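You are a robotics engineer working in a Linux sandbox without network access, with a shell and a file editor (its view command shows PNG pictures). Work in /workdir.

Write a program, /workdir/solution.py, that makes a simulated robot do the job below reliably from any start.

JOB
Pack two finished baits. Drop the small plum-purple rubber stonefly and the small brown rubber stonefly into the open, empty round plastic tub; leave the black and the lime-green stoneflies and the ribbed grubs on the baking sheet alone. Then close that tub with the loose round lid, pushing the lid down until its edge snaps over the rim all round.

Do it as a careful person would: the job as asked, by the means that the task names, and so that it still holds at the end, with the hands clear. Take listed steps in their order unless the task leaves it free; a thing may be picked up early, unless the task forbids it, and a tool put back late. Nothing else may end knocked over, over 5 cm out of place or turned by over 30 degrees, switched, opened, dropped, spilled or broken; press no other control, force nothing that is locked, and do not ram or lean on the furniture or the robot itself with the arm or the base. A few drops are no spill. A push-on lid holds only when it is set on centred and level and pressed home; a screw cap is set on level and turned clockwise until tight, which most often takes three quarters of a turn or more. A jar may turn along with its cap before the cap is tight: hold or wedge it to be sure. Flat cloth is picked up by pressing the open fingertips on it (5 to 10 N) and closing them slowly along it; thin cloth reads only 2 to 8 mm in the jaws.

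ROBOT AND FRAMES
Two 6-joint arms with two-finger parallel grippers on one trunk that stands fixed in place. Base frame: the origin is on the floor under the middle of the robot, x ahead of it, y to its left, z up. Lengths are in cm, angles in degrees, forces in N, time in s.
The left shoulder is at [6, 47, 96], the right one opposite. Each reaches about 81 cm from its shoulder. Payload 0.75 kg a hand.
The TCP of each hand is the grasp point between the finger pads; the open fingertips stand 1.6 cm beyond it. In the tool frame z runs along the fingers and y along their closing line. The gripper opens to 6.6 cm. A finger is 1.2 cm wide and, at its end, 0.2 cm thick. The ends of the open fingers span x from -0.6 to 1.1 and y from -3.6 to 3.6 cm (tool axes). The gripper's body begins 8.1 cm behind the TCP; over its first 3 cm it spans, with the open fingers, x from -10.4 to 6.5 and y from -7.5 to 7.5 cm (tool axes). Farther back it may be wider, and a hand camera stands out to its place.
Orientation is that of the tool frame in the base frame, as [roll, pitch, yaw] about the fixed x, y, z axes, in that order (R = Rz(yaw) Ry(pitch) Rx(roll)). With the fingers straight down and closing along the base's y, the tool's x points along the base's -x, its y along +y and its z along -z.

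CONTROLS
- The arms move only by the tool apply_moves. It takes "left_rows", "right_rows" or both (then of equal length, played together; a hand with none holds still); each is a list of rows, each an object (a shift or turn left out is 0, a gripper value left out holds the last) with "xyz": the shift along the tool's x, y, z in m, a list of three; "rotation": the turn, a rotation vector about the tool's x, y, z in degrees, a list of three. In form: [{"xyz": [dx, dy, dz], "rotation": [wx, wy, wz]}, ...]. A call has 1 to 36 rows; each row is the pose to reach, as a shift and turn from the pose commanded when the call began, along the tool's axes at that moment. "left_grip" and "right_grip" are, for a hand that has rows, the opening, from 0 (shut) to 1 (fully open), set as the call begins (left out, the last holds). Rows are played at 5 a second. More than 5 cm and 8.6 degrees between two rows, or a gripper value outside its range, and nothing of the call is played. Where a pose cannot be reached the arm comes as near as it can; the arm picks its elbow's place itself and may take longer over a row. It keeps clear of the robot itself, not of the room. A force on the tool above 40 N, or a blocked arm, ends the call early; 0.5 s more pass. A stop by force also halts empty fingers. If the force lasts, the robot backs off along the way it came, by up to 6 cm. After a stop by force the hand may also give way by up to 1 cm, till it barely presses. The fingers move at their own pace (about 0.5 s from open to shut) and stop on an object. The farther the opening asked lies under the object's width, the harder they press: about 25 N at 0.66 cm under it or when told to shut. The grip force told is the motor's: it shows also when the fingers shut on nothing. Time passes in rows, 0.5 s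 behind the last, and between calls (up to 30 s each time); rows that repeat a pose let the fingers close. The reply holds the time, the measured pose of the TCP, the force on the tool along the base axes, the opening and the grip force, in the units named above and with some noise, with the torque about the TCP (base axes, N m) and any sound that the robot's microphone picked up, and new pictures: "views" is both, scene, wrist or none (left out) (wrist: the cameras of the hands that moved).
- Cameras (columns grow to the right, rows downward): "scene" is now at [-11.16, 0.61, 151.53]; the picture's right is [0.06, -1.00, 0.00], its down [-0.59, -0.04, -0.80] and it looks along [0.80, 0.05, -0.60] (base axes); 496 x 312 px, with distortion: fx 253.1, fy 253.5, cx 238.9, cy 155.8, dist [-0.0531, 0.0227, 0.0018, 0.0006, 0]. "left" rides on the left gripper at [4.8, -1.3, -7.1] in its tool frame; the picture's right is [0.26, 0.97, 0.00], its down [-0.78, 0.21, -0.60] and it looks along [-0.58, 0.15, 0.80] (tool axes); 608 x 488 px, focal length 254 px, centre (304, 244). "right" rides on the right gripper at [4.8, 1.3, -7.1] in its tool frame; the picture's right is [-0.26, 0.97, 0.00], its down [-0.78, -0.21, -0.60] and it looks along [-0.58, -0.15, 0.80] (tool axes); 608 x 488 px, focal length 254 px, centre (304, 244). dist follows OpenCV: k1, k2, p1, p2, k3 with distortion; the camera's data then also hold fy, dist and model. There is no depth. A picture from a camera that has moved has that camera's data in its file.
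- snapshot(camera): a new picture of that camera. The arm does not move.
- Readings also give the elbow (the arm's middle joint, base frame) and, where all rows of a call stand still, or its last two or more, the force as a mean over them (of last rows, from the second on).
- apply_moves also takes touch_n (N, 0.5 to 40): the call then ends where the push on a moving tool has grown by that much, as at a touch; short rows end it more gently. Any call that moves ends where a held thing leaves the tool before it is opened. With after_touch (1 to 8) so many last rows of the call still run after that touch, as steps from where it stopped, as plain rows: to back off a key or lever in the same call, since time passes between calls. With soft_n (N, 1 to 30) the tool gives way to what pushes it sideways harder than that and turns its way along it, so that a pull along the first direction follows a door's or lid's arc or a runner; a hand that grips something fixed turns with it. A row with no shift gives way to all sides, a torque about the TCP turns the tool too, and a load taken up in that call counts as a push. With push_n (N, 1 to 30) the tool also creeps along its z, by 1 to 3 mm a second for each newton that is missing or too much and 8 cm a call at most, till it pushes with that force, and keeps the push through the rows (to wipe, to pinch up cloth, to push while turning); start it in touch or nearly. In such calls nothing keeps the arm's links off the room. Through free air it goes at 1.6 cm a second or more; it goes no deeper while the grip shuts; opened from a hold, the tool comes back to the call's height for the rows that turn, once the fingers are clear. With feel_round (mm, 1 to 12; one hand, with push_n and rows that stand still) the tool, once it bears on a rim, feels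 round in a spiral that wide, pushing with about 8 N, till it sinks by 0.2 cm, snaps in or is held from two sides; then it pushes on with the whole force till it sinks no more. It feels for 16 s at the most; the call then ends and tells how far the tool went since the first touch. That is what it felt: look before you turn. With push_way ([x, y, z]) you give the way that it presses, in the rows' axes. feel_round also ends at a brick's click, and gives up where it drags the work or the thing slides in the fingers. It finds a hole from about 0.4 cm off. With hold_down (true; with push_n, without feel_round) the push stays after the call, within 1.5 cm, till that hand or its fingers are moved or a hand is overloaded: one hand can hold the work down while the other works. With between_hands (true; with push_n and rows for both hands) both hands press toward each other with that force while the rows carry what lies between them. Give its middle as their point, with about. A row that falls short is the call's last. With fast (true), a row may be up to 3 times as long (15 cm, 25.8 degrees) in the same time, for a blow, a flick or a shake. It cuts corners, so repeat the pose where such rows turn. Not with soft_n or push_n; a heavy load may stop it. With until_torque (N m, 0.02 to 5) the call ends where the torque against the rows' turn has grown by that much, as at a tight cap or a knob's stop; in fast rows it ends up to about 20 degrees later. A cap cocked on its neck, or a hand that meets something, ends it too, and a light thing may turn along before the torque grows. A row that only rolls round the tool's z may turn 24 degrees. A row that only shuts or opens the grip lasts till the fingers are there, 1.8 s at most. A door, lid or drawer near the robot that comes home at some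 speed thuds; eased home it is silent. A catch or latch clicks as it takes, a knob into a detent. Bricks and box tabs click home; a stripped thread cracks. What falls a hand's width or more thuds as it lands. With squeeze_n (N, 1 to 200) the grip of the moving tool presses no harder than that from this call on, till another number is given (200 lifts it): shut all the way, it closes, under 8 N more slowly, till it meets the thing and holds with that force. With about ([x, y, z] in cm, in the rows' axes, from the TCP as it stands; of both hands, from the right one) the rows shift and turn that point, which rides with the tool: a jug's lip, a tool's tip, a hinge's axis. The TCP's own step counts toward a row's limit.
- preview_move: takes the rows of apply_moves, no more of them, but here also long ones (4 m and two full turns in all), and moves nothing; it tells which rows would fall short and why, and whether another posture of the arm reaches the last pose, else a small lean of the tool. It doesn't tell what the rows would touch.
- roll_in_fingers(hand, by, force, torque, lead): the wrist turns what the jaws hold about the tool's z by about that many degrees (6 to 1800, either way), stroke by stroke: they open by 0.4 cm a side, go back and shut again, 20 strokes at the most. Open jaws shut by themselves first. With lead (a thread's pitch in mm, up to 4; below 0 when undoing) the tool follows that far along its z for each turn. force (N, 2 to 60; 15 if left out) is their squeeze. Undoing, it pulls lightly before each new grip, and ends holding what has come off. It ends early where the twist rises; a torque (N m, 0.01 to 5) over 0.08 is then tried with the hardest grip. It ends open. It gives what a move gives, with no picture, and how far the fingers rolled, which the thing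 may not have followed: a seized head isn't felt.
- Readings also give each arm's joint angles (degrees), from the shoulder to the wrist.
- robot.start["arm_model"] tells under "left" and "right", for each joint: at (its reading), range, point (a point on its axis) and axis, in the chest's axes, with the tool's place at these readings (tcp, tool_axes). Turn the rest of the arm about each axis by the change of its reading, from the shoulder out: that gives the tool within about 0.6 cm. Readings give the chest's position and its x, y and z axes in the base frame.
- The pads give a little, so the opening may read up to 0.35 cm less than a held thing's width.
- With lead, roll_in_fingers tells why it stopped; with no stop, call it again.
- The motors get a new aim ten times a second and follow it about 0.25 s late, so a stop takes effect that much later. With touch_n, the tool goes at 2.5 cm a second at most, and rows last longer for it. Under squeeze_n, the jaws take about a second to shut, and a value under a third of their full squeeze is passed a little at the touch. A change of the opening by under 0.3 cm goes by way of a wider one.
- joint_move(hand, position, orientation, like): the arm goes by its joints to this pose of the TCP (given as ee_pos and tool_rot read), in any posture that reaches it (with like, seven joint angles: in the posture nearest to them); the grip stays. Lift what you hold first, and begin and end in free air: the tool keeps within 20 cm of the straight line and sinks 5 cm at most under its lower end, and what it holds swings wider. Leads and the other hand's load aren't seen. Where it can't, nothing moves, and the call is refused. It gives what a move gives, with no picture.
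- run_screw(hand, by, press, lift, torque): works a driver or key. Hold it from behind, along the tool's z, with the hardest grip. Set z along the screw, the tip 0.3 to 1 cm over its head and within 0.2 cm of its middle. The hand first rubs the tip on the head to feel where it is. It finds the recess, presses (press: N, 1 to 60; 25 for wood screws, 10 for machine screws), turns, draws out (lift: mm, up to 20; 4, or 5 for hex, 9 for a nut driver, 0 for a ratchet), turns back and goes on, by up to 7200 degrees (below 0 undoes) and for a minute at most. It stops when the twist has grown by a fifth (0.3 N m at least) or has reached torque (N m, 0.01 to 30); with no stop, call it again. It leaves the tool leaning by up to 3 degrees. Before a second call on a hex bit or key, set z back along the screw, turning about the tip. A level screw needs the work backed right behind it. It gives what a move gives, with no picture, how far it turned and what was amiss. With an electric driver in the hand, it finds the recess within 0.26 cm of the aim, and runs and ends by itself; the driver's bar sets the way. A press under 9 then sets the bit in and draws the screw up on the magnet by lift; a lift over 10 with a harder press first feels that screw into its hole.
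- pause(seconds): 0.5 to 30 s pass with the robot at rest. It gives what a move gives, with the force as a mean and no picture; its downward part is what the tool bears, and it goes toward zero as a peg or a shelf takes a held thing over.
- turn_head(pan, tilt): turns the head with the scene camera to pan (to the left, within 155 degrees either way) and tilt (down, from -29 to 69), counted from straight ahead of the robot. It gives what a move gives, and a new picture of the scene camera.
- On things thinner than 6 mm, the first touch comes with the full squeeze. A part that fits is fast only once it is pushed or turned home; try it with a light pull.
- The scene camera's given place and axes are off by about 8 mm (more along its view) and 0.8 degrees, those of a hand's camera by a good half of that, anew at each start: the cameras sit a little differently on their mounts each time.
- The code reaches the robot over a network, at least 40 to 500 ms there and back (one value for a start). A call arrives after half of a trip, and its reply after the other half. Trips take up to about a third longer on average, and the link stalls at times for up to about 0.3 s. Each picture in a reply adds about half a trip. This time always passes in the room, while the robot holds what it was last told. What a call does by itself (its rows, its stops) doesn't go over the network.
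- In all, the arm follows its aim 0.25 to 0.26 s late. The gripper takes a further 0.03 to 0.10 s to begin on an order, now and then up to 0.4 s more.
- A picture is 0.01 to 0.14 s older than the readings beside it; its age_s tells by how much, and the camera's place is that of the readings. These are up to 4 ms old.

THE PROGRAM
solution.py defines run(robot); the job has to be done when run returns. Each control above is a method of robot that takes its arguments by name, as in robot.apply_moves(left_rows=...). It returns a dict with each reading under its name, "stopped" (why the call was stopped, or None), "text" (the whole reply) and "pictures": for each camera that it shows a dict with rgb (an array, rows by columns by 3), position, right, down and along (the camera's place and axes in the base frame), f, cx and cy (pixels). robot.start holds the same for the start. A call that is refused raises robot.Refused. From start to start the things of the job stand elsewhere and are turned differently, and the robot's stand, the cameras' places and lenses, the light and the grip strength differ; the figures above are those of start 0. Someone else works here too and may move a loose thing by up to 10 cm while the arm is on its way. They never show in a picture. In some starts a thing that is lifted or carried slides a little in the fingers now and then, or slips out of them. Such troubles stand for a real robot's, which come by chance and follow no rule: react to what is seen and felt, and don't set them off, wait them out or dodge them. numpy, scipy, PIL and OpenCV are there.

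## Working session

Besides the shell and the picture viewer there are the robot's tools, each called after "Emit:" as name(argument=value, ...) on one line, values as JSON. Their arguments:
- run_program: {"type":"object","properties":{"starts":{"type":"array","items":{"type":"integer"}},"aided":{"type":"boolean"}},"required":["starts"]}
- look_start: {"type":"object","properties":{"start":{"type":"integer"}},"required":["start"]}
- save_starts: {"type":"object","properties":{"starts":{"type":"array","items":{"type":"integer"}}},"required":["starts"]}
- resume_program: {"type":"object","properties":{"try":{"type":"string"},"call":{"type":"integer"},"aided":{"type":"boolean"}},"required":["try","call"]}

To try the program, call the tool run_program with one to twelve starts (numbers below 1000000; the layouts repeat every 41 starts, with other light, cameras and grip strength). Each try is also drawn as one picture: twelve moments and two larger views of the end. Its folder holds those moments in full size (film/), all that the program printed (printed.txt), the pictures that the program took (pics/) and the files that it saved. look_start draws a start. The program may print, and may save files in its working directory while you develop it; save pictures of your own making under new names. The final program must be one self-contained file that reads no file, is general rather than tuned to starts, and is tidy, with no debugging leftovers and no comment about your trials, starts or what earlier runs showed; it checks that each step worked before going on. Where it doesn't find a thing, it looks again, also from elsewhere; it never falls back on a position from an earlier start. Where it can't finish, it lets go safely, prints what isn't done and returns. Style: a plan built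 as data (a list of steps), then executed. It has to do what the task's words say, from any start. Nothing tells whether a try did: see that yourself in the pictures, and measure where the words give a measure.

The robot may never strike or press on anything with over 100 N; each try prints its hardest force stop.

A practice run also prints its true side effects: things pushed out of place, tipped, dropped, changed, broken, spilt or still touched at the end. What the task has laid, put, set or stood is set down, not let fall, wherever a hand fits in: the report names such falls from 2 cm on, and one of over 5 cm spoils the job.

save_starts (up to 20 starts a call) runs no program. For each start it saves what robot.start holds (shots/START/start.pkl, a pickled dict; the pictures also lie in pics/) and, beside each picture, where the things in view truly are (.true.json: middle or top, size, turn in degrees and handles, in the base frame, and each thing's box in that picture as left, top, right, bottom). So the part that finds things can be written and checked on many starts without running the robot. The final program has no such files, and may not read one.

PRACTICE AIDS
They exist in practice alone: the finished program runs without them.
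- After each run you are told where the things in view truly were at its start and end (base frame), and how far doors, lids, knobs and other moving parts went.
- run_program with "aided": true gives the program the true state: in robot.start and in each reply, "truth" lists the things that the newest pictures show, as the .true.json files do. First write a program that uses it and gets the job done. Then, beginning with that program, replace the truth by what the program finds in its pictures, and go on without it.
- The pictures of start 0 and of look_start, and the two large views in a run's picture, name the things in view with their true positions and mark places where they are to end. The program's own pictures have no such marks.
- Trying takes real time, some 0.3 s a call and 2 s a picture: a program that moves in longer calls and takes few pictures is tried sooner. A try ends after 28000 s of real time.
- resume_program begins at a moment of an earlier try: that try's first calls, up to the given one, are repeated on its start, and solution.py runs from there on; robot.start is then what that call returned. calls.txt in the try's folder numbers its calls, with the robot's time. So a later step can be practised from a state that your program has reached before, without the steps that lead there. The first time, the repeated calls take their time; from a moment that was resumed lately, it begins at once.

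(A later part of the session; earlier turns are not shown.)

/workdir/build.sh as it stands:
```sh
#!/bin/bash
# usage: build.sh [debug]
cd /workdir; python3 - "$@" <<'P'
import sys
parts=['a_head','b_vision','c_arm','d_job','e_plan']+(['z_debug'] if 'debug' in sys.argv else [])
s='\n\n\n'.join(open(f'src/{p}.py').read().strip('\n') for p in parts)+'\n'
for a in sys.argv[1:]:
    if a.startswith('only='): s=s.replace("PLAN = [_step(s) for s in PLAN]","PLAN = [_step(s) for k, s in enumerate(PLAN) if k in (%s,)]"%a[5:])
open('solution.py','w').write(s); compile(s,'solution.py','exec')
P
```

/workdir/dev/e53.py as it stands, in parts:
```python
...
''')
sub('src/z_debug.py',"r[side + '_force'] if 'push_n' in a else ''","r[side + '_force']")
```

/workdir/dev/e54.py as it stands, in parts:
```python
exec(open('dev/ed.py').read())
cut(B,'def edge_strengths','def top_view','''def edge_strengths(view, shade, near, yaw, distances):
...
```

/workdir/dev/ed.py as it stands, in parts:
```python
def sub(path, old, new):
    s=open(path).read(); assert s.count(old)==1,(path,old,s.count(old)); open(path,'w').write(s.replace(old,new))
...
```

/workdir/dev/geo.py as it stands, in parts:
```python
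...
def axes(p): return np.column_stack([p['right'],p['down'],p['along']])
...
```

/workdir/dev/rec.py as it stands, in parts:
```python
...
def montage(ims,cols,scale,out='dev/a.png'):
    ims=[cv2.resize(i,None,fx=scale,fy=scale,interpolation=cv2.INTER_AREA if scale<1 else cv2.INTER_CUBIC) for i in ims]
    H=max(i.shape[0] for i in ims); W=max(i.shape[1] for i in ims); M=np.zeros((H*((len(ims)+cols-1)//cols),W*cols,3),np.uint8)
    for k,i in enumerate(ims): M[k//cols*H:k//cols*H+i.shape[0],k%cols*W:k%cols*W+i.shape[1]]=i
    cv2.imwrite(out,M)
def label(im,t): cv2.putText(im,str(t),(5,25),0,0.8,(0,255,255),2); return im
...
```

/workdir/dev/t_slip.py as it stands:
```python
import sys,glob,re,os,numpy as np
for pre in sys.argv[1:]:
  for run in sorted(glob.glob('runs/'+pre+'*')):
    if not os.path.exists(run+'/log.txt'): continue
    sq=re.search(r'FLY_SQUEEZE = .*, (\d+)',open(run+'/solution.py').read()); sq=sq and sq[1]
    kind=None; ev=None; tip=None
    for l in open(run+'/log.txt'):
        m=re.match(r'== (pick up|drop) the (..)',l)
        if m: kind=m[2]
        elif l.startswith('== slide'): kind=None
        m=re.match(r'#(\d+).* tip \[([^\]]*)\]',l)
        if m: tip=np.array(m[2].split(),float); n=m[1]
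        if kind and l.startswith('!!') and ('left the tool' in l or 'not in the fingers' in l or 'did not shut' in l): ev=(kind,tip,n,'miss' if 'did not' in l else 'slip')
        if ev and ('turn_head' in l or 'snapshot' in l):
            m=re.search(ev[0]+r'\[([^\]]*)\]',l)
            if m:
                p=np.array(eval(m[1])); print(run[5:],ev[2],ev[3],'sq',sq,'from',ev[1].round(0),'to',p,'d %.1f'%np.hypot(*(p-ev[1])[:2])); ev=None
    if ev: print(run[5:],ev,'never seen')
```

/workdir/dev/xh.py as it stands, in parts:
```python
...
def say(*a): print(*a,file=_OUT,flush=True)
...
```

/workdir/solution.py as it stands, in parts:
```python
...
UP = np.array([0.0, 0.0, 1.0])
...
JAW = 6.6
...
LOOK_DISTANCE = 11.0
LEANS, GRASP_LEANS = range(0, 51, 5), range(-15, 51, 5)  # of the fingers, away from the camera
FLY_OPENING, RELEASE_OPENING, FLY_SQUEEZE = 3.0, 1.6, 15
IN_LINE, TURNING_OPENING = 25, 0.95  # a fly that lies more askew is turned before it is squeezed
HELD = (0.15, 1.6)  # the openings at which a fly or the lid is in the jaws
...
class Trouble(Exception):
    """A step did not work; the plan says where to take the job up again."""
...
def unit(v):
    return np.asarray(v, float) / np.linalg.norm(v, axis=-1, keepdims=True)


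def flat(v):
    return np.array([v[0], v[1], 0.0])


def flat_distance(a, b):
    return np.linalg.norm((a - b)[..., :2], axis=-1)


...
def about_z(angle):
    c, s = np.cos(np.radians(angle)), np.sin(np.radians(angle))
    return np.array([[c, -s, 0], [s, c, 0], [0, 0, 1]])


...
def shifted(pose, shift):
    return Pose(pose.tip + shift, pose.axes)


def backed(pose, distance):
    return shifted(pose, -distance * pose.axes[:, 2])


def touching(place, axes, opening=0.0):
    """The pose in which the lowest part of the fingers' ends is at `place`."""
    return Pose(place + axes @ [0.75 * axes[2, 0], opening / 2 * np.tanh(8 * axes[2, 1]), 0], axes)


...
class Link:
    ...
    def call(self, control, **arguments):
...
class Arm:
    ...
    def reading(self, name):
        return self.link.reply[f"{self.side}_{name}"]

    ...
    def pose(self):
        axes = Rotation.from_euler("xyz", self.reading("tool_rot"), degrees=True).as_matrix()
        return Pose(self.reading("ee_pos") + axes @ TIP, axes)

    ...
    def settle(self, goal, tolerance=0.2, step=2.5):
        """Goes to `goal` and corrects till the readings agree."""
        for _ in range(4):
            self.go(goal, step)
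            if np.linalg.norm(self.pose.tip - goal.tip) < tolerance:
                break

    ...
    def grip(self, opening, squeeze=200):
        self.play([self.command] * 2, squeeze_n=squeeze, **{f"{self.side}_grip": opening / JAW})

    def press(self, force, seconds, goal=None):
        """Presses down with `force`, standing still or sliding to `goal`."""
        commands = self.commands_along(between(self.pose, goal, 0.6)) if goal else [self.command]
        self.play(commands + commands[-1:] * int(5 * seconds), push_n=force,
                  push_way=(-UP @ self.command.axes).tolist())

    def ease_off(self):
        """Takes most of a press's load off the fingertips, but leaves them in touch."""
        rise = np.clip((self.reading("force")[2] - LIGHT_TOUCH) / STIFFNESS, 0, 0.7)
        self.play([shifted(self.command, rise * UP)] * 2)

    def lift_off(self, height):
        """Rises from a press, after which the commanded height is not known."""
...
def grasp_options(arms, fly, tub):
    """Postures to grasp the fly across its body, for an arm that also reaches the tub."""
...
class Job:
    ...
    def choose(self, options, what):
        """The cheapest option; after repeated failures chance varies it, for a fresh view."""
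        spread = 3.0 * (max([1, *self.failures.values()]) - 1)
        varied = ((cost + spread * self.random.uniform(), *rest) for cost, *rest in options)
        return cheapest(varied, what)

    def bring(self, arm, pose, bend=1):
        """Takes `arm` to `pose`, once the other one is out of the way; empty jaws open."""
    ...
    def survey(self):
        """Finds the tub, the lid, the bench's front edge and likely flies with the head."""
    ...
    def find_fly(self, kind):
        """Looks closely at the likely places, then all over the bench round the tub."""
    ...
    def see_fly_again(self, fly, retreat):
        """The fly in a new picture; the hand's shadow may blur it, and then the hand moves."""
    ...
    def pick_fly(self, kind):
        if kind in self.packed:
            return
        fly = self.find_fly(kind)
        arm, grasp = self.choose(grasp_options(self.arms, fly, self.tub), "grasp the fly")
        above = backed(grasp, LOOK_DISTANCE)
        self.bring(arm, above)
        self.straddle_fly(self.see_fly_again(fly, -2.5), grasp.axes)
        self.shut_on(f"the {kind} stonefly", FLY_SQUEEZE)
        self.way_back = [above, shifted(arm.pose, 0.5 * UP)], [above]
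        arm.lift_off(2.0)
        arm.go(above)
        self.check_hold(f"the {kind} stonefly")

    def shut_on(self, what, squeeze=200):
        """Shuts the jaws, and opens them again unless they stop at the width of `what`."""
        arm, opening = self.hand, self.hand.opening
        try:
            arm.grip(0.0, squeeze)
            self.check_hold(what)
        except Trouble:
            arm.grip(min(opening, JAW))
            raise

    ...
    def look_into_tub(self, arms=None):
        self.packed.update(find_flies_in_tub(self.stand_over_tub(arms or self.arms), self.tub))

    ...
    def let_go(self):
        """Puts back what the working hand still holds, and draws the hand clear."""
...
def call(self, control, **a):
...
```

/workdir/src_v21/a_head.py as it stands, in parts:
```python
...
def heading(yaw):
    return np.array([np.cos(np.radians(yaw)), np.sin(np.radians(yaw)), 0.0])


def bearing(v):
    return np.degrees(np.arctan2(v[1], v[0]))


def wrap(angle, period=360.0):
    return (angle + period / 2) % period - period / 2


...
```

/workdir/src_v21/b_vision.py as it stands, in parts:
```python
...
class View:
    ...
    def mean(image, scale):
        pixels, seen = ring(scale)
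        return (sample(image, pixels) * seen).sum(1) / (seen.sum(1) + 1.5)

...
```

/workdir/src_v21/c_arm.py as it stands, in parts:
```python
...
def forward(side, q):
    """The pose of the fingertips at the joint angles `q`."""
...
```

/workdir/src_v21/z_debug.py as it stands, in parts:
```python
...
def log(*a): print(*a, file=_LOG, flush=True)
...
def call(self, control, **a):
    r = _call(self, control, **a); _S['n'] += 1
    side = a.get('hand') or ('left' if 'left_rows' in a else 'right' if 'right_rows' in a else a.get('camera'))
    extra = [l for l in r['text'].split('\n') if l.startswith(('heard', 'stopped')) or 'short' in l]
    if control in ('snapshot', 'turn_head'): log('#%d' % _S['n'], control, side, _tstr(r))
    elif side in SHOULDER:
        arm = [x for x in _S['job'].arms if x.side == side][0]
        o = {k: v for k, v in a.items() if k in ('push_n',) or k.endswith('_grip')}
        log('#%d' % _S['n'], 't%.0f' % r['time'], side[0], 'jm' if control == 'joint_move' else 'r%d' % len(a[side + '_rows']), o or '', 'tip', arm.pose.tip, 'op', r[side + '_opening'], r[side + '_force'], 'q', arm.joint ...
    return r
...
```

```bash
cd /workdir && cat dev/t_grasp.py; cat dev/xh.py; cat dev/x26.py; cat dev/x25.py; python3 dev/t_slip.py 06 07 08
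```

```text
import sys,glob,re; sys.path.insert(0,'dev'); from rec import *
rows=[]
for pre in sys.argv[1:]:
  for run in sorted(glob.glob('runs/'+pre+'*')):
    if not os.path.exists(run+'/log.txt'): continue
    L=open(run+'/log.txt').read().splitlines(); kind=None; yaw=None; cur=None
    for l in L:
        if l.startswith('=='):
            m=re.match(r'== pick up the (..)',l)
            if m: kind=m[1]; cur=None
            elif not l.startswith('== drop'): kind=None; cur=None
        if not kind: continue
        m=re.search(kind+r'\[([^\]]*)\] y(-?\d+)',l)
        if m and l.startswith('#'): yaw=int(m[2])
        m=re.match(r"#(\d+) t\d+ ([lr]) r2 .*_grip': 0.0\}.* op ([\d.]+).* q \[([^\]]*)\]",l)
        if m and yaw is not None:
            side={'l':'left','r':'right'}[m[2]]; q=np.array(m[4].split(),float); ax=forward(side,q).axes
            lean=np.degrees(np.arcsin(-ax[2,0])); skew=wrap(bearing(ax[:,1])-90-yaw,180)
            cur=[run[5:],int(m[1]),lean,abs(skew),'ok' if float(m[3])>0.15 else 'miss',float(m[3]),np.degrees(np.arcsin(ax[2,1]))]; rows.append(cur)
        elif cur and cur[4]=='ok' and ('left the tool' in l or 'not in the fingers' in l): cur[4]='lost'
for lo,hi in((0,10),(10,20),(20,30),(30,40),(40,50),(50,90)):
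    print('skew',lo,hi,*['| lean %d..%d %s'%(a,b,dict(Counter(r[4] for r in rows if lo<=r[3]<hi and a<=r[2]<b))) for a,b in((-40,-3),(-3,17),(17,32),(32,60))])
for r in rows:
    if r[4]=='miss' or r[3]>35 or r[2]<-3: print(r[0],r[1],'lean %.0f skew %.0f'%tuple(r[2:4]),r[4],r[5],'side %.0f'%r[6])
_OUT=open('out.txt','w')
def say(*a): print(*a,file=_OUT,flush=True)
def TT(job,name='tub lid',z=99.9):
    for t in job.link.reply.get('truth') or []:
        if t['name']==name and not(t['centre'][2]==z and not t.get('tilt')): return np.array(t['centre']),t.get('tilt',0)
    return np.zeros(3),-1
def LT(job): return TT(job)
def BT(job): return TT(job,'bait tub',97.4)
def run(robot):
  try: exp(robot)
  except Exception: say(traceback.format_exc()[-400:])
  finally: pickle.dump(_REC, open('rec.pkl', 'wb'))
def exp(robot):
    pics={s:robot.snapshot(camera=s)['pictures'][s] for s in SHOULDER}
    robot.start['pictures']=pics
    job=Job(robot); arm=job.hand=job.arms[0]; arm.command=shifted(arm.pose,-0.2*UP); job.arms[1].parked=True
    job.tub=np.array([42.,14.,94.]); above=backed(arm.pose,11); job.way_back=True
    def st(t): print(t,'t %.1f op'%job.link.reply['time'],arm.opening,'F',arm.reading('grasp_force'),end=' | ')
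    for sq in (5,7,8,10,15,200):
        arm.grip(0,sq); st('shut%d'%sq); arm.grip(0,sq); st('again'); arm.grip(2.0); print()
    arm.grip(0,15)
    for sq in (8,5,3,2):
        arm.grip(0,sq); st('relax%d'%sq)
    print()
    try:
        arm.lift_off(2.0); st('lift'); arm.go(above); st('above')
        job.stand_over_tub([arm]); st('tub')
    except Trouble as t: print(str(t)[:90],arm.pose.tip)
def exp(robot):
    pics={s:robot.snapshot(camera=s)['pictures'][s] for s in SHOULDER}
    robot.start['pictures']=pics
    job=Job(robot); arm=job.hand=job.arms[0]; arm.command=shifted(arm.pose,-0.2*UP); job.arms[1].parked=True
    job.tub=np.array([42.,14.,94.]); above=backed(arm.pose,11); job.way_back=True
    try:
        job.shut_on('fly',SQ); print('op',arm.opening,'F',arm.reading('grasp_force'),arm.pose.tip)
        arm.lift_off(2.0); arm.go(above); print('op',arm.opening,'F',arm.reading('grasp_force'))
        job.stand_over_tub([arm]); print('held',arm.opening)
    except Trouble as t: print(str(t)[:90],arm.pose.tip)
    job.way_back=None; arm.parked=False; arm.park()
    r=robot.turn_head(pan=20,tilt=55); print([(t['centre']) for t in r['truth'] if 'brown' in t['name']])
070_start132 23 slip sq 15 from [52. 14. 95.] to [51.9 12.7 94.3] d 1.2
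074_start225 45 miss sq 15 from [42. 30. 94.] to [38.2 23.7 94.3] d 6.7
075_start255 24 slip sq 15 from [ 51.  15. 101.] to [52.   9.7 94.3] d 5.1
075_start255 44 miss sq 15 from [52. 11. 94.] to [52.7  9.2 94.3] d 1.9
075_start255 64 miss sq 15 from [52. 10. 94.] to [47.   1.5 94.3] d 9.5
075_start328 33 slip sq 15 from [48.  2. 96.] to [48.5  3.3 94.7] d 1.1
077_start255 21 miss sq 15 from [52. 14. 94.] to [52.5 13.  94.3] d 1.3
077_start255 42 slip sq 15 from [52. 14. 94.] to [51.8 12.2 94.3] d 1.4
078_start255 49 slip sq 15 from [33. 20. 95.] to [32.  19.  94.3] d 1.2
079_start264 51 slip sq 15 from [ 45.  11. 105.] to [55.2 -5.3 94.3] d 18.7
079_start264 73 miss sq 15 from [55. -6. 95.] to [55.6 -5.7 94.3] d 0.8
079_start264 125 miss sq 15 from [55. -6. 94.] to [ 61.2 -18.4  94.7] d 13.6
088_start1037 30 slip sq 15 from [41. 20. 94.] to [41.9 16.8 94.3] d 3.4
088_start1042 62 slip sq 15 from [28. 20. 94.] to [27.9 17.6 94.3] d 1.9
088_start1042 88 slip sq 15 from [ 43.   8. 101.] to [44.8  7.5 94.7] d 1.9
088_start1045 44 slip sq 15 from [42. 29. 94.] to [35.1 19.3 94.3] d 12.2
```

```bash
cd /workdir && cat > dev/t_grasp2.py <<'E'
import sys,glob,re; sys.path.insert(0,'dev'); from rec import *
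rows=[]
for pre in sys.argv[1:]:
  for run in sorted(glob.glob('runs/'+pre+'*')):
    if not os.path.exists(run+'/log.txt'): continue
    L=open(run+'/log.txt').read().splitlines(); kind=None; yaw=None; cur=None; tip=None
    for l in L:
        if l.startswith('=='):
            m=re.match(r'== pick up the (..)',l)
            if m: kind=m[1]; cur=None
            elif not l.startswith('== drop'): kind=None; cur=None
        if not kind: continue
        m=re.search(kind+r'\[([^\]]*)\] y(-?\d+)',l)
        if m and l.startswith('#'): yaw=int(m[2])
        m=re.match(r"#(\d+) t\d+ ([lr]) r2 .*_grip': 0.0\}.* tip \[([^\]]*)\] op ([\d.]+).* q \[([^\]]*)\]",l)
        if m and yaw is not None:
            side={'l':'left','r':'right'}[m[2]]; q=np.array(m[5].split(),float); ax=forward(side,q).axes
            lean=np.degrees(np.arcsin(-ax[2,0])); skew=wrap(bearing(ax[:,1])-90-yaw,360)
            dt=(np.array(m[3].split(),float)-tip)
            cur=[run[5:],int(m[1]),kind,lean,skew,'ok' if float(m[4])>0.15 else 'miss',float(m[4]),dt@heading(bearing(ax[:,1])-90),dt@ax[:,1],dt[2]]; rows.append(cur)
        elif cur and cur[5]=='ok' and ('left the tool' in l or 'not in the fingers' in l): cur[5]='lost'
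        m=re.match(r'#(\d+).* tip \[([^\]]*)\]',l)
        if m: tip=np.array(m[2].split(),float)
for k in('pl','br'):
  for head in (0,1):
    R=[r for r in rows if r[2]==k and (abs(r[4])<90)==head]
    print(k,head,Counter(r[5] for r in R),np.percentile([r[6] for r in R if r[5]!='miss'],[0,5,25,50,75,95,100]))
for r in rows:
    if r[5]!='ok': print(r[0],r[1],r[2],'lean %.0f skew %.0f'%tuple(r[3:5]),r[5],r[6],np.array(r[7:]))
print(np.percentile([r[7:] for r in rows if r[5]=='ok'],[0,5,50,95,100],axis=0))
E
python3 dev/t_grasp2.py 06 07 08
```

```text
pl 0 Counter({'ok': 51, 'miss': 3, 'lost': 2}) [0.57 0.6  0.61 0.64 0.68 0.7  0.73]
pl 1 Counter({'ok': 49, 'miss': 2, 'lost': 1}) [0.26 0.6  0.62 0.66 0.67 0.68 0.69]
br 0 Counter({'ok': 44, 'miss': 3, 'lost': 1}) [0.59 0.6  0.63 0.67 0.69 0.71 0.73]
br 1 Counter({'ok': 59, 'lost': 2, 'miss': 2}) [0.56 0.61 0.64 0.66 0.68 0.7  0.71]
070_start132 22 pl lean 30 skew 57 lost 0.26 [ 0.05 -0.04  0.15]
074_start225 44 br lean 1 skew -170 miss 0.0 [-0.01  0.22  0.  ]
075_start255 20 pl lean 11 skew 128 lost 0.69 [0.01 0.22 0.01]
075_start255 43 pl lean 40 skew 139 miss 0.0 [ 0.09 -0.16 -0.06]
075_start255 63 pl lean 21 skew 132 miss 0.0 [ 0.03 -0.16 -0.03]
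075_start328 25 pl lean 20 skew 170 lost 0.68 [-0.08  0.52 -0.09]
077_start255 20 pl lean 36 skew 58 miss 0.0 [-0.34  0.13 -0.16]
077_start255 42 pl lean 36 skew 51 miss 0.0 [-0.17 -0.01  0.09]
078_start255 48 br lean 0 skew -178 lost 0.71 [-0.   -0.12 -0.01]
079_start264 46 br lean 31 skew -21 lost 0.64 [0.01 0.15 0.  ]
079_start264 72 br lean 37 skew 118 miss 0.0 [-0.13 -0.16  0.07]
079_start264 124 br lean 36 skew 38 miss 0.0 [-0.09  0.34 -0.1 ]
088_start1037 29 pl lean 37 skew 156 miss 0.0 [-0.07 -0.5  -0.08]
088_start1042 61 br lean -1 skew 8 miss 0.08 [-0.    0.38 -0.05]
088_start1042 81 br lean 0 skew -1 lost 0.67 [-0.01  0.02 -0.01]
088_start1045 43 br lean 0 skew -180 miss 0.01 [ 0.02 -0.07  0.01]
[[-0.19 -0.77 -0.15]
 [-0.09 -0.39 -0.08]
 [-0.01 -0.03 -0.02]
 [ 0.09  0.43  0.02]
 [ 0.23  0.76  0.07]]
```

```bash
cd /workdir && cat > dev/x27.py <<'E'
def exp(robot):
    def g(op,sq=200,rows=2,pic=True):
        r=robot.apply_moves(left_rows=[{}]*rows,left_grip=op/JAW,squeeze_n=sq)
        t=robot.snapshot(camera='left')['truth']
        print(op,sq,'op',r['left_opening'],'F',r['left_grasp_force'],r['left_force'][2],[(x['centre'],x.get('yaw')) for x in t if x['name'] in('plum stonefly','brown stonefly')])
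    robot.snapshot(camera='left')
    for a in STEPS: g(*a)
E
./build.sh debug; cat dev/xh.py dev/x27.py >> solution.py; echo 'STEPS=[(1.0,),(0,15)]' >> solution.py
```

```text
(no output)
```

Emit:
resume_program(try="088_start1045", call=42, aided=true)

```text
start 1045: the program ran to its end; ended at 78 s after 5 calls; force stops 0; side effects: stonefly brown is still touched; picture: runs/089_start1045/film.png
truly, at the start (base frame, cm): plum stonefly middle [41.6, 20.9, 94.3], turned 64.0 degrees; bait tub middle [30.8, 10.0, 97.0], turned 91.0 degrees; brown stonefly middle [41.6, 28.6, 94.3], turned 90.0 degrees; tool drawer middle [43.6, -32.4, 83.5], slid to 0.0 (shut 0.0, open 30.0); tub lid middle [42.0, -5.0, 94.6], turned -90.0 degrees; jug cap middle [61.9, 17.0, 101.2], turned -90.0 degrees; tub lid middle [62.9, 14.7, 99.9], turned -90.0 degrees; hook drawer middle [43.6, 10.4, 83.5], slid to 0.0 (shut 0.0, open 30.0); plastisol puck middle [62.9, 14.7, 96.7], turned -90.0 degrees; bait tub middle [62.9, 14.7, 97.4], turned -90.0 degrees; chartreuse bottle cap middle [56.0, -82.0, 108.0], turned -90.0 degrees
truly, at the end (base frame, cm): plum stonefly middle [30.9, 9.5, 94.7], turned 121.0 degrees; bait tub middle [30.8, 10.0, 97.0], turned 91.0 degrees; brown stonefly middle [42.4, 27.4, 94.4], turned 104.0 degrees; hook drawer middle [43.6, 10.4, 83.5], slid to 0.0 (shut 0.0, open 30.0); jug cap middle [61.9, 17.0, 101.2], turned -90.0 degrees; bait tub middle [62.9, 14.7, 97.4], turned -90.0 degrees; plastisol puck middle [62.9, 14.7, 96.7], turned -90.0 degrees; tub lid middle [62.9, 14.7, 99.9], turned -90.0 degrees; tub lid middle [42.0, -5.0, 94.6], turned -90.0 degrees; baking sheet middle [72.0, 5.6, 95.2], turned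 -88.0 degrees; tool drawer middle [43.6, -32.4, 83.5], slid to 0.0 (shut 0.0, open 30.0); amber grub middle [65.3, -3.8, 94.9]; olive grub middle [68.0, -4.6, 94.9], turned -88.0 degrees; olive grub middle [70.0, -4.6, 94.9], turned -88.0 degrees; chartreuse bottle cap middle [56.0, -82.0, 108.0], turned -90.0 degrees
truly, parts that move: tool drawer slides from 0 (shut) to 300 (open) mm: 0 at the start, 0 to 0 on the way, 0 at the end; hook drawer slides from 0 (shut) to 300 (open) mm: 0 at the start, 0 to 0 on the way, 0 at the end
1.0 200 op 1.08 F 0.9 6.8 [([30.9, 9.5, 94.7], 121.0), ([41.9, 27.7, 94.3], 73.0)]
0 15 op 0.7 F 17.9 6.4 [([30.9, 9.5, 94.7], 121.0), ([42.4, 27.4, 94.4], 104.0)]
```

Emit:
resume_program(try="088_start1042", call=60, aided=true)

```text
start 1042: the program ran to its end; ended at 119 s after 5 calls; force stops 0; side effects: stonefly brown is still touched; picture: runs/090_start1042/film.png
truly, at the start (base frame, cm): plum stonefly middle [47.4, 19.6, 94.3], turned 132.0 degrees; bait tub middle [42.8, 7.9, 97.0], turned -92.0 degrees; brown stonefly middle [26.5, 19.9, 94.3], turned -98.0 degrees; tool drawer middle [43.6, -37.4, 83.5], slid to 0.0 (shut 0.0, open 30.0); jug cap middle [61.9, 12.0, 101.2], turned -90.0 degrees; tub lid middle [62.9, 9.7, 99.9], turned -90.0 degrees; tub lid middle [42.0, -10.0, 94.6], turned -90.0 degrees; hook drawer middle [43.6, 5.4, 83.5], slid to 0.0 (shut 0.0, open 30.0); plastisol puck middle [62.9, 9.7, 96.7], turned -90.0 degrees; bait tub middle [62.9, 9.7, 97.4], turned -90.0 degrees
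truly, at the end (base frame, cm): bait tub middle [42.8, 7.9, 97.0], turned -93.0 degrees; brown stonefly middle [28.0, 20.2, 94.3], turned -92.0 degrees; hook drawer middle [43.6, 5.4, 83.5], slid to 0.0 (shut 0.0, open 30.0); tub lid middle [42.0, -10.0, 94.6], turned -90.0 degrees; jug cap middle [61.9, 12.0, 101.2], turned -90.0 degrees; bait tub middle [62.9, 9.7, 97.4], turned -90.0 degrees; plastisol puck middle [62.9, 9.7, 96.7], turned -90.0 degrees; tub lid middle [62.9, 9.7, 99.9], turned -90.0 degrees; tool drawer middle [43.6, -37.4, 83.5], slid to 0.0 (shut 0.0, open 30.0)
truly, parts that move: tool drawer slides from 0 (shut) to 300 (open) mm: 0 at the start, 0 to 0 on the way, 0 at the end; hook drawer slides from 0 (shut) to 300 (open) mm: 0 at the start, 0 to 0 on the way, 0 at the end
1.0 200 op 1.0 F 0.9 7.6 [([44.3, 6.4, 94.7], 135.0), ([27.9, 20.1, 94.3], -96.0)]
0 15 op 0.7 F 19.5 11.8 [([44.3, 6.4, 94.7], 135.0), ([28.0, 20.2, 94.3], -92.0)]
```

Emit:
resume_program(try="088_start1037", call=28, aided=true)

```text
start 1037: the program ran to its end; ended at 53 s after 5 calls; force stops 0; side effects: stonefly red is still touched; picture: runs/091_start1037/film.png
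truly, at the start (base frame, cm): plum stonefly middle [42.1, 19.2, 94.3], turned 173.0 degrees; bait tub middle [40.0, 10.3, 97.0], turned -87.0 degrees; brown stonefly middle [41.4, 30.1, 94.3], turned -106.0 degrees; tub lid middle [42.0, -5.0, 94.6], turned -90.0 degrees; jug cap middle [61.9, 17.0, 101.2], turned -90.0 degrees; tool drawer middle [43.6, -32.4, 83.5], slid to 0.0 (shut 0.0, open 30.0); tub lid middle [62.9, 14.7, 99.9], turned -90.0 degrees; hook drawer middle [43.6, 10.4, 83.5], slid to 0.0 (shut 0.0, open 30.0); plastisol puck middle [62.9, 14.7, 96.7], turned -90.0 degrees; bait tub middle [62.9, 14.7, 97.4], turned -90.0 degrees; chartreuse bottle cap middle [56.0, -82.0, 108.0], turned -90.0 degrees
truly, at the end (base frame, cm): plum stonefly middle [42.1, 18.7, 94.3], turned 165.0 degrees; bait tub middle [40.0, 10.3, 97.0], turned -87.0 degrees; hook drawer middle [43.6, 10.4, 83.5], slid to 0.0 (shut 0.0, open 30.0); jug cap middle [61.9, 17.0, 101.2], turned -90.0 degrees; bait tub middle [62.9, 14.7, 97.4], turned -90.0 degrees; plastisol puck middle [62.9, 14.7, 96.7], turned -90.0 degrees; tub lid middle [62.9, 14.7, 99.9], turned -90.0 degrees; tub lid middle [42.0, -5.0, 94.6], turned -90.0 degrees; amber grub middle [65.3, -3.8, 94.9]; baking sheet middle [72.0, 5.6, 95.2], turned -88.0 degrees; olive grub middle [68.0, -4.6, 94.9], turned -88.0 degrees; olive grub middle [70.0, -4.6, 94.9], turned -88.0 degrees; tool drawer middle [43.6, -32.4, 83.5], slid to 0.0 (shut 0.0, open 30.0); olive grub middle [72.0, -5.0, 94.9], turned -88.0 degrees; olive grub middle [66.6, -12.1, 94.9], turned -88.0 degrees; olive grub middle [73.9, -5.1, 94.9], turned -89.0 degrees
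truly, parts that move: tool drawer slides from 0 (shut) to 300 (open) mm: 0 at the start, 0 to 0 on the way, 0 at the end; hook drawer slides from 0 (shut) to 300 (open) mm: 0 at the start, 0 to 0 on the way, 0 at the end
1.0 200 op 0.95 F 1.3 6.0 [([42.0, 18.8, 94.3], 170.0)]
0 15 op 0.75 F 16.6 8.4 [([42.1, 18.7, 94.3], 165.0)]
```

```bash
cd /workdir && python3 - <<'E'
import sys,glob; sys.path.insert(0,'dev'); from rec import *
ims=[]
for r in ('089_start1045','090_start1042','091_start1037'):
    fs=sorted(glob.glob('runs/%s/pics/*left.png'%r))[-3:]; print(fs)
    ims+=[label(cv2.imread(f)[70:300,180:460].copy(),r[-4:]) for f in fs]
montage(ims,3,1.6)
E
```

```text
['runs/089_start1045/pics/055_left.png', 'runs/089_start1045/pics/057_left.png', 'runs/089_start1045/pics/059_left.png']
['runs/090_start1042/pics/077_left.png', 'runs/090_start1042/pics/080_left.png', 'runs/090_start1042/pics/082_left.png']
['runs/091_start1037/pics/037_left.png', 'runs/091_start1037/pics/039_left.png', 'runs/091_start1037/pics/041_left.png']
```

View /workdir/dev/a.png

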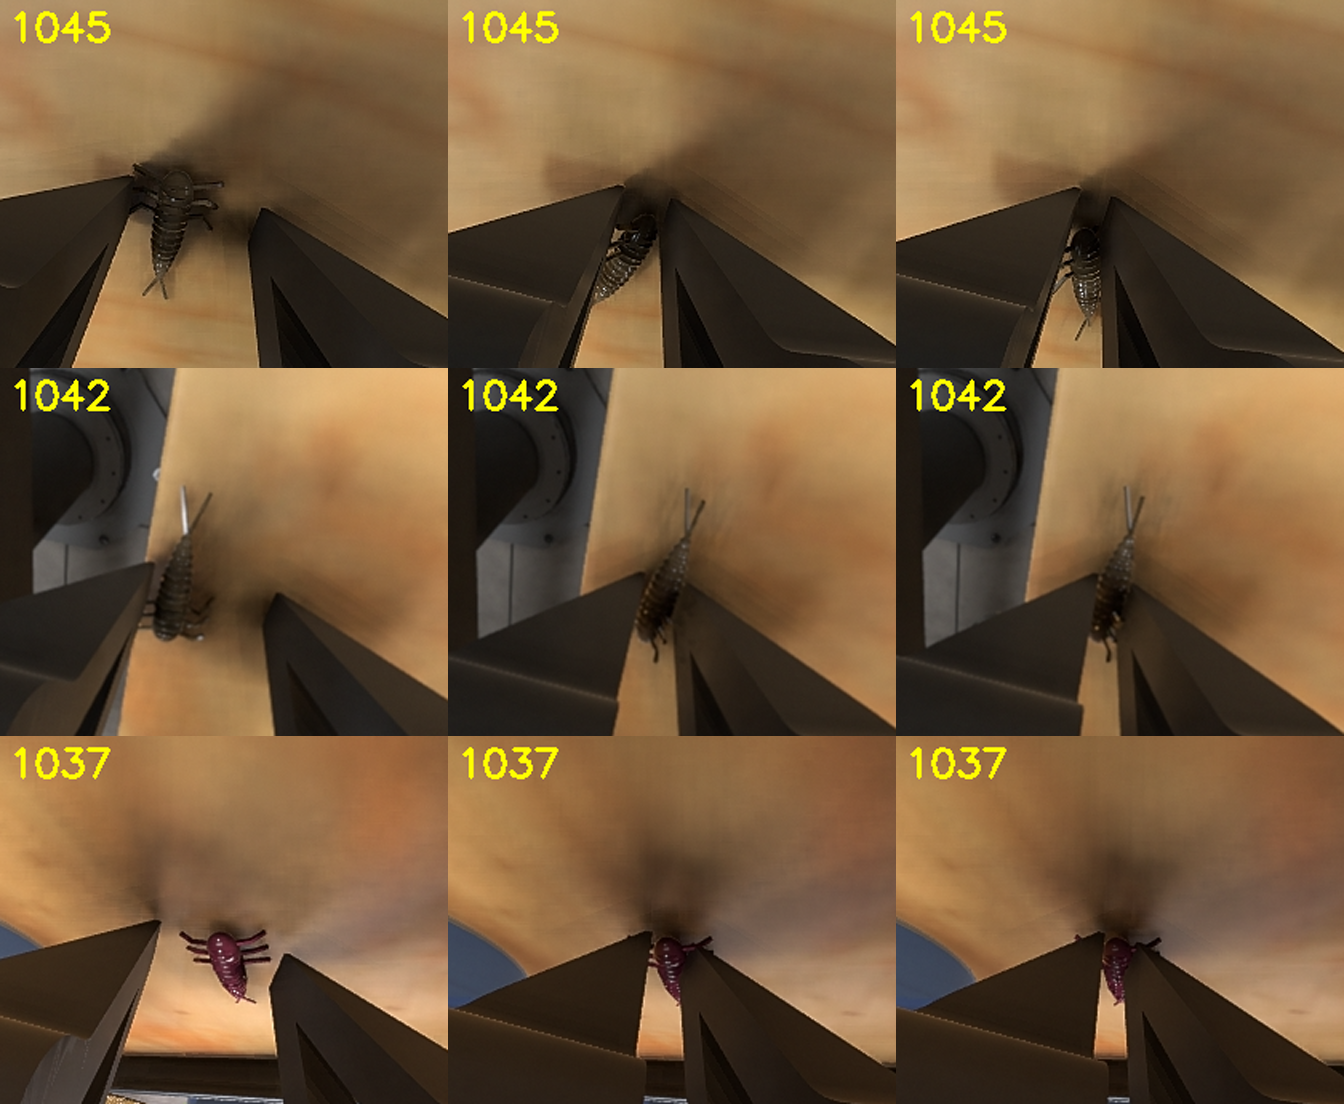

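```bash
cd /workdir && cat > dev/x28.py <<'E'
def exp(robot):
    job=Job(robot); job.survey(); job.look_into_tub(); rnd=np.random.default_rng(int(job.tub[0]*1000))
    def T(kind):
        for t in job.link.reply['truth']:
            if t['name']==kind+' stonefly': return np.array(t['centre']),t.get('yaw',0)
        raise Trouble('gone')
    names=list(WAYS); n=0
    for kind in ('brown','plum'):
      done=0
      for attempt in range(6):
        if done>=COUNT: break
        try:
            fly=job.find_fly(kind)
            arm,grasp=job.choose(grasp_options(job.arms,fly,job.tub),'grasp')
            job.bring(arm,backed(grasp,LOOK_DISTANCE)); fly=job.see_fly_again(fly,-2.5); arm.grip(FLY_OPENING)
            arm.settle(shifted(touching(fly.place,grasp.axes),3*UP),0.4); fly=job.see_fly_again(fly,2.5)
            p0,_=T(kind); off=fly.place-p0; home=p0+0.8*unit(flat(job.tub-p0))
            while done<COUNT:
                p,y=T(kind); axes=about_z(rnd.uniform(-10,10))@grasp.axes; across=unit(flat(axes[:,1])); along=np.cross(across,UP)
                skew=wrap(y-bearing(along),180)
                if flat_distance(p,p0)>3 or abs(skew)>32: raise Trouble('replan')
                side=rnd.uniform(0,0.7)*np.sign((home-p)@across)
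                g=touching(p+off+side*across,axes)
                arm.settle(shifted(g,1.2*UP),0.3); arm.press(6,2.4); miss=arm.pose.tip-g.tip; arm.ease_off(); off[2]+=miss[2]
                if np.linalg.norm(miss)<0.4:
                    way=names[n%len(names)]; n+=1; done+=1; t0=job.link.reply['time']
                    for a in WAYS[way]: arm.grip(*a)
                    op,F,dt=arm.opening,arm.reading('grasp_force'),job.link.reply['time']-t0
                    arm.grip(FLY_OPENING); arm.lift_off(1.6); job.link.call('snapshot',camera=arm.side)
                    try: q=T(kind)[0]
                    except Trouble: q=p+15*along
                    say(way,kind,'%.0f %.0f %.2f %.2f %.1f %.1f %.2f %.2f'%(np.degrees(np.arcsin(-axes[2,0])),skew,side,op,F,dt,(q-p)@along,(q-p)@across))
                else: arm.lift_off(1.6)
        except Trouble as t:
            print(str(t)[:40],end='; '); job.let_go(); job.survey()
      job.let_go()
E
./build.sh debug; cat dev/xh.py dev/x28.py >> solution.py; echo "COUNT=20; WAYS=dict(A=[(0,15)],B=[(1.1,),(0,15)],D=[(2.3,),(1.8,),(1.4,),(1.0,),(0,15)],F=[(0,7.5),(0,15)])" >> solution.py
```

```text
(no output)
```

Emit:
run_program(starts=[1045,1037,1040,1044], aided=true)

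```text
start 1045: the program ran to its end; ended at 768 s after 566 calls; force stops 0; side effects: none; picture: runs/092_start1045/film.png
truly, at the start (base frame, cm): plum stonefly middle [41.6, 20.9, 94.3], turned 64.0 degrees; bait tub middle [30.8, 10.0, 97.0], turned 91.0 degrees; brown stonefly middle [41.6, 28.6, 94.3], turned 90.0 degrees; tool drawer middle [43.6, -32.4, 83.5], slid to 0.0 (shut 0.0, open 30.0); tub lid middle [42.0, -5.0, 94.6], turned -90.0 degrees; jug cap middle [61.9, 17.0, 101.2], turned -90.0 degrees; tub lid middle [62.9, 14.7, 99.9], turned -90.0 degrees; hook drawer middle [43.6, 10.4, 83.5], slid to 0.0 (shut 0.0, open 30.0); plastisol puck middle [62.9, 14.7, 96.7], turned -90.0 degrees; bait tub middle [62.9, 14.7, 97.4], turned -90.0 degrees; chartreuse bottle cap middle [56.0, -82.0, 108.0], turned -90.0 degrees
truly, at the end (base frame, cm): plum stonefly middle [41.7, 20.0, 94.3], turned 71.0 degrees; bait tub middle [30.8, 10.0, 97.0], turned 91.0 degrees; brown stonefly middle [40.7, 27.8, 94.3], turned 85.0 degrees; jug cap middle [61.9, 17.0, 101.2], turned -90.0 degrees; tub lid middle [62.9, 14.7, 99.9], turned -90.0 degrees; plastisol puck middle [62.9, 14.7, 96.7], turned -90.0 degrees; bait tub middle [62.9, 14.7, 97.4], turned -90.0 degrees; hook drawer middle [43.6, 10.4, 83.5], slid to 0.0 (shut 0.0, open 30.0); tub lid middle [42.0, -5.0, 94.6], turned -90.0 degrees; tool drawer middle [43.6, -32.4, 83.5], slid to 0.0 (shut 0.0, open 30.0); amber grub middle [65.3, -3.8, 94.9]; baking sheet middle [72.0, 5.6, 95.2], turned -88.0 degrees; olive grub middle [68.0, -4.6, 94.9], turned -88.0 degrees; olive grub middle [70.0, -4.6, 94.9], turned -88.0 degrees; chartreuse bottle cap middle [56.0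, -82.0, 108.0], turned -90.0 degrees
truly, parts that move: tool drawer slides from 0 (shut) to 300 (open) mm: 0 at the start, 0 to 0 on the way, 0 at the end; hook drawer slides from 0 (shut) to 300 (open) mm: 0 at the start, 0 to 0 on the way, 0 at the end

start 1037: the program ran to its end; ended at 767 s after 532 calls; force stops 0; side effects: none; picture: runs/092_start1037/film.png
truly, at the start (base frame, cm): plum stonefly middle [42.1, 19.2, 94.3], turned 173.0 degrees; bait tub middle [40.0, 10.3, 97.0], turned -87.0 degrees; brown stonefly middle [41.4, 30.1, 94.3], turned -106.0 degrees; tub lid middle [42.0, -5.0, 94.6], turned -90.0 degrees; jug cap middle [61.9, 17.0, 101.2], turned -90.0 degrees; tool drawer middle [43.6, -32.4, 83.5], slid to 0.0 (shut 0.0, open 30.0); tub lid middle [62.9, 14.7, 99.9], turned -90.0 degrees; hook drawer middle [43.6, 10.4, 83.5], slid to 0.0 (shut 0.0, open 30.0); plastisol puck middle [62.9, 14.7, 96.7], turned -90.0 degrees; bait tub middle [62.9, 14.7, 97.4], turned -90.0 degrees; chartreuse bottle cap middle [56.0, -82.0, 108.0], turned -90.0 degrees
truly, at the end (base frame, cm): plum stonefly middle [39.0, 12.5, 94.3], turned 124.0 degrees; bait tub middle [41.0, 6.7, 97.0], turned -79.0 degrees; jug cap middle [61.9, 17.0, 101.2], turned -90.0 degrees; tub lid middle [42.0, -5.0, 94.6], turned -90.0 degrees; tub lid middle [62.9, 14.7, 99.9], turned -90.0 degrees; plastisol puck middle [62.9, 14.7, 96.7], turned -90.0 degrees; bait tub middle [62.9, 14.7, 97.4], turned -90.0 degrees; hook drawer middle [43.6, 10.4, 83.5], slid to 0.0 (shut 0.0, open 30.0); amber grub middle [65.3, -3.8, 94.9]; tool drawer middle [43.6, -32.4, 83.5], slid to 0.0 (shut 0.0, open 30.0); baking sheet middle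 [72.0, 5.6, 95.2], turned -88.0 degrees; olive grub middle [68.0, -4.6, 94.9], turned -88.0 degrees; olive grub middle [70.0, -4.6, 94.9], turned -88.0 degrees; olive grub middle [66.6, -12.1, 94.9], turned -88.0 degrees; olive grub middle [72.0, -5.0, 94.9], turned -88.0 degrees; chartreuse bottle cap middle [56.0, -82.0, 108.0], turned -90.0 degrees
truly, parts that move: tool drawer slides from 0 (shut) to 300 (open) mm: 0 at the start, 0 to 0 on the way, 0 at the end; hook drawer slides from 0 (shut) to 300 (open) mm: 0 at the start, 0 to 0 on the way, 0 at the end
replan; replan;

start 1040: the program ran to its end; ended at 665 s after 506 calls; force stops 0; side effects: none; picture: runs/092_start1040/film.png
truly, at the start (base frame, cm): plum stonefly middle [39.5, 28.7, 94.3], turned -86.0 degrees; bait tub middle [45.7, 10.4, 97.0], turned 119.0 degrees; brown stonefly middle [39.2, 23.5, 94.3], turned 36.0 degrees; tool drawer middle [48.6, -37.4, 83.5], slid to 0.0 (shut 0.0, open 30.0); jug cap middle [66.9, 12.0, 101.2], turned -90.0 degrees; hook drawer middle [48.6, 5.4, 83.5], slid to 0.0 (shut 0.0, open 30.0); tub lid middle [47.0, -10.0, 94.6], turned -90.0 degrees
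truly, at the end (base frame, cm): plum stonefly middle [41.9, 28.3, 94.3], turned -90.0 degrees; bait tub middle [45.7, 10.4, 97.0], turned 119.0 degrees; brown stonefly middle [39.9, 22.9, 94.3], turned 33.0 degrees; jug cap middle [66.9, 12.0, 101.2], turned -90.0 degrees; tub lid middle [67.9, 9.7, 99.9], turned -90.0 degrees; plastisol puck middle [67.9, 9.7, 96.7], turned -90.0 degrees; bait tub middle [67.9, 9.7, 97.4], turned -90.0 degrees; hook drawer middle [48.6, 5.4, 83.5], slid to 0.0 (shut 0.0, open 30.0); tool drawer middle [48.6, -37.4, 83.5], slid to 0.0 (shut 0.0, open 30.0); tub lid middle [47.0, -10.0, 94.6], turned -90.0 degrees
truly, parts that move: tool drawer slides from 0 (shut) to 300 (open) mm: 0 at the start, 0 to 0 on the way, 0 at the end; hook drawer slides from 0 (shut) to 300 (open) mm: 0 at the start, 0 to 0 on the way, 0 at the end

start 1044: the program ran to its end; ended at 763 s after 592 calls; force stops 0; side effects: none; picture: runs/092_start1044/film.png
truly, at the start (base frame, cm): plum stonefly middle [34.1, 22.5, 94.3], turned -41.0 degrees; bait tub middle [41.4, 11.6, 97.0], turned 83.0 degrees; brown stonefly middle [44.3, 31.7, 94.3], turned -67.0 degrees; jug cap middle [61.9, 17.0, 101.2], turned -90.0 degrees; tool drawer middle [43.6, -32.4, 83.5], slid to 0.0 (shut 0.0, open 30.0); tub lid middle [42.0, -5.0, 94.6], turned -90.0 degrees; tub lid middle [62.9, 14.7, 99.9], turned -90.0 degrees; hook drawer middle [43.6, 10.4, 83.5], slid to 0.0 (shut 0.0, open 30.0); plastisol puck middle [62.9, 14.7, 96.7], turned -90.0 degrees; bait tub middle [62.9, 14.7, 97.4], turned -90.0 degrees; chartreuse bottle cap middle [56.0, -82.0, 108.0], turned -90.0 degrees
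truly, at the end (base frame, cm): plum stonefly middle [33.5, 23.2, 94.3], turned -46.0 degrees; bait tub middle [44.7, 16.6, 97.0], turned 83.0 degrees; brown stonefly middle [42.6, 33.0, 94.3], turned -65.0 degrees; jug cap middle [61.9, 17.0, 101.2], turned -90.0 degrees; tub lid middle [62.9, 14.7, 99.9], turned -90.0 degrees; hook drawer middle [43.6, 10.4, 83.5], slid to 0.0 (shut 0.0, open 30.0); tub lid middle [42.0, -5.0, 94.6], turned -90.0 degrees; plastisol puck middle [62.9, 14.7, 96.7], turned -90.0 degrees; bait tub middle [62.9, 14.7, 97.4], turned -90.0 degrees; tool drawer middle [43.6, -32.4, 83.5], slid to 0.0 (shut 0.0, open 30.0); amber grub middle [65.3, -3.8, 94.9]; chartreuse bottle cap middle [56.0, -82.0, 108.0], turned -90.0 degrees
truly, parts that move: tool drawer slides from 0 (shut) to 300 (open) mm: 0 at the start, 0 to 0 on the way, 0 at the end; hook drawer slides from 0 (shut) to 300 (open) mm: 0 at the start, 0 to 0 on the way, 0 at the end
```

```bash
cd /workdir && cat > dev/t_ways.py <<'E'
import sys,glob,numpy as np
np.set_printoptions(precision=2,suppress=True,linewidth=200)
R=[l.split() for pre in sys.argv[1:] for f in glob.glob('runs/%s*/out.txt'%pre) for l in open(f) if len(l.split())==10 and l.split()[1] in('plum','brown')]
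for w in sorted({r[0] for r in R}):
    a=np.array([r[2:] for r in R if r[0]==w],float); ok=(a[:,3]>0.3)&(a[:,4]>2)
    print(w,len(a),'miss',(~ok).sum(),'t %.1f'%a[:,5].mean(),'F',np.percentile(a[ok,4],[0,50,100]),'op',np.percentile(a[ok,3],[0,50,100]),'|along|',np.percentile(abs(a[:,6]),[50,75,90]),np.sort(abs(a[:,6]))[-5:])
E
python3 dev/t_ways.py 092
```

```text
A 40 miss 1 t 2.1 F [12.1 17.9 29.4] op [0.6  0.68 0.78] |along| [0.06 0.15 0.23] [0.23 0.23 0.53 0.7  1.52]
B 40 miss 0 t 2.6 F [13.8 18.8 28.4] op [0.58 0.68 0.74] |along| [0.04 0.08 0.12] [0.12 0.16 0.16 0.33 0.99]
D 40 miss 0 t 5.9 F [13.  18.3 28.6] op [0.59 0.67 0.73] |along| [0.06 0.09 0.13] [0.13 0.16 0.18 0.2  0.28]
F 40 miss 0 t 3.9 F [12.7 18.6 27.6] op [0.6  0.68 0.7 ] |along| [0.06 0.1  0.14] [0.14 0.14 0.14 0.17 0.23]
```

```bash
cd /workdir && cat > dev/e55.py <<'E'
exec(open('dev/ed.py').read())
sub(A,'''FLY_OPENING, RELEASE_OPENING, FLY_SQUEEZE = 3.0, 1.6, 15
''','''FLY_WIDTH, FLY_OPENING, RELEASE_OPENING = 0.8, 3.0, 1.6
FLY_SQUEEZES = (7.5, 15)  # under the first the jaws shut slowly, and don't flick the fly away
''')
sub(D,'FLY_SQUEEZE)','FLY_SQUEEZES)')
sub(D,'def shut_on(self, what, squeeze=200):','def shut_on(self, what, squeezes=(200,)):')
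sub(D,'''            arm.grip(0.0, squeeze)
''','''            for squeeze in squeezes:
                if arm.opening > FLY_WIDTH:
                    arm.grip(0.0, squeeze)
''')
sub('src/z_debug.py',"'op', r[side + '_opening'], ","'op', r[side + '_opening'], 'F%.0f' % r[side + '_grasp_force'], ")
E
python3 dev/e55.py; ./build.sh debug; cat dev/xh.py dev/x27.py >> solution.py; sed -i "s/r\['left_force'\]\[2\]/r['left_force'],r['stopped'],r['left_joint angles']/" solution.py; echo 'STEPS=[(3.0,),(0,7.5),(0,15)]' >> solution.py
```

```text
(no output)
```

Emit:
resume_program(try="087_start1029", call=59, aided=true)

```text
start 1029: the program ran to its end; ended at 124 s after 7 calls; force stops 1, the hardest at 40 N; side effects: stonefly brown is still touched; picture: runs/093_start1029/film.png
truly, at the start (base frame, cm): plum stonefly middle [49.6, 15.2, 94.3], turned 85.0 degrees; bait tub middle [33.8, 14.1, 97.0], turned 176.0 degrees; brown stonefly middle [30.9, 28.4, 94.3], turned -129.0 degrees; tool drawer middle [43.6, -32.4, 83.5], slid to 0.0 (shut 0.0, open 30.0); jug cap middle [61.9, 17.0, 101.2], turned -90.0 degrees; tub lid middle [42.0, -5.0, 94.6], turned -90.0 degrees; tub lid middle [62.9, 14.7, 99.9], turned -90.0 degrees; hook drawer middle [43.6, 10.4, 83.5], slid to 0.0 (shut 0.0, open 30.0); plastisol puck middle [62.9, 14.7, 96.7], turned -90.0 degrees; bait tub middle [62.9, 14.7, 97.4], turned -90.0 degrees; chartreuse bottle cap middle [56.0, -82.0, 108.0], turned -90.0 degrees
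truly, at the end (base frame, cm): plum stonefly middle [34.1, 13.3, 94.7], turned 132.0 degrees; bait tub middle [33.8, 14.1, 97.0], turned 176.0 degrees; brown stonefly middle [31.0, 21.8, 94.4], turned -108.0 degrees; hook drawer middle [43.6, 10.4, 83.5], slid to 0.0 (shut 0.0, open 30.0); tub lid middle [42.0, -5.0, 94.6], turned -90.0 degrees; jug cap middle [61.9, 17.0, 101.2], turned -90.0 degrees; bait tub middle [62.9, 14.7, 97.4], turned -90.0 degrees; plastisol puck middle [62.9, 14.7, 96.7], turned -90.0 degrees; tub lid middle [62.9, 14.7, 99.9], turned -90.0 degrees; tool drawer middle [43.6, -32.4, 83.5], slid to 0.0 (shut 0.0, open 30.0); amber grub middle [65.3, -3.8, 94.9]; baking sheet middle [72.0, 5.6, 95.2], turned -88.0 degrees; chartreuse bottle cap middle [56.0, -82.0, 108.0], turned -90.0 degrees
truly, parts that move: tool drawer slides from 0 (shut) to 300 (open) mm: 0 at the start, 0 to 0 on the way, 0 at the end; hook drawer slides from 0 (shut) to 300 (open) mm: 0 at the start, 0 to 0 on the way, 0 at the end
3.0 200 op 2.99 F 0.1 [-1.9, 2.8, 6.5] None [30.9, 1.4, 0.0, 111.8, 27.7, 68.8, -99.5] [([34.1, 13.3, 94.7], 132.0), ([31.0, 22.2, 94.3], -140.0)]
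0 7.5 op 0.64 F 20.0 [5.3, -0.5, 5.2] stopped in row 1 (left hand): the force on the tool passed its limit at 40 N (the readings are from after the stop); the commanded pose is now the measured one [30.9, 1.2, 0.0, 111.7, 27.6, 68.6, -99.1] [([34.1, 13.3, 94.7], 132.0), ([31.0, 21.8, 94.4], -108.0)]
0 15 op 0.64 F 19.5 [4.0, -0.6, 4.2] None [30.9, 1.2, 0.0, 111.7, 27.6, 68.6, -99.1] [([34.1, 13.3, 94.7], 132.0), ([31.0, 21.8, 94.4], -108.0)]
```

```bash
cd /workdir && ./build.sh && python3 dev/lint.py; ./build.sh debug
```

```text
1532 lines
```

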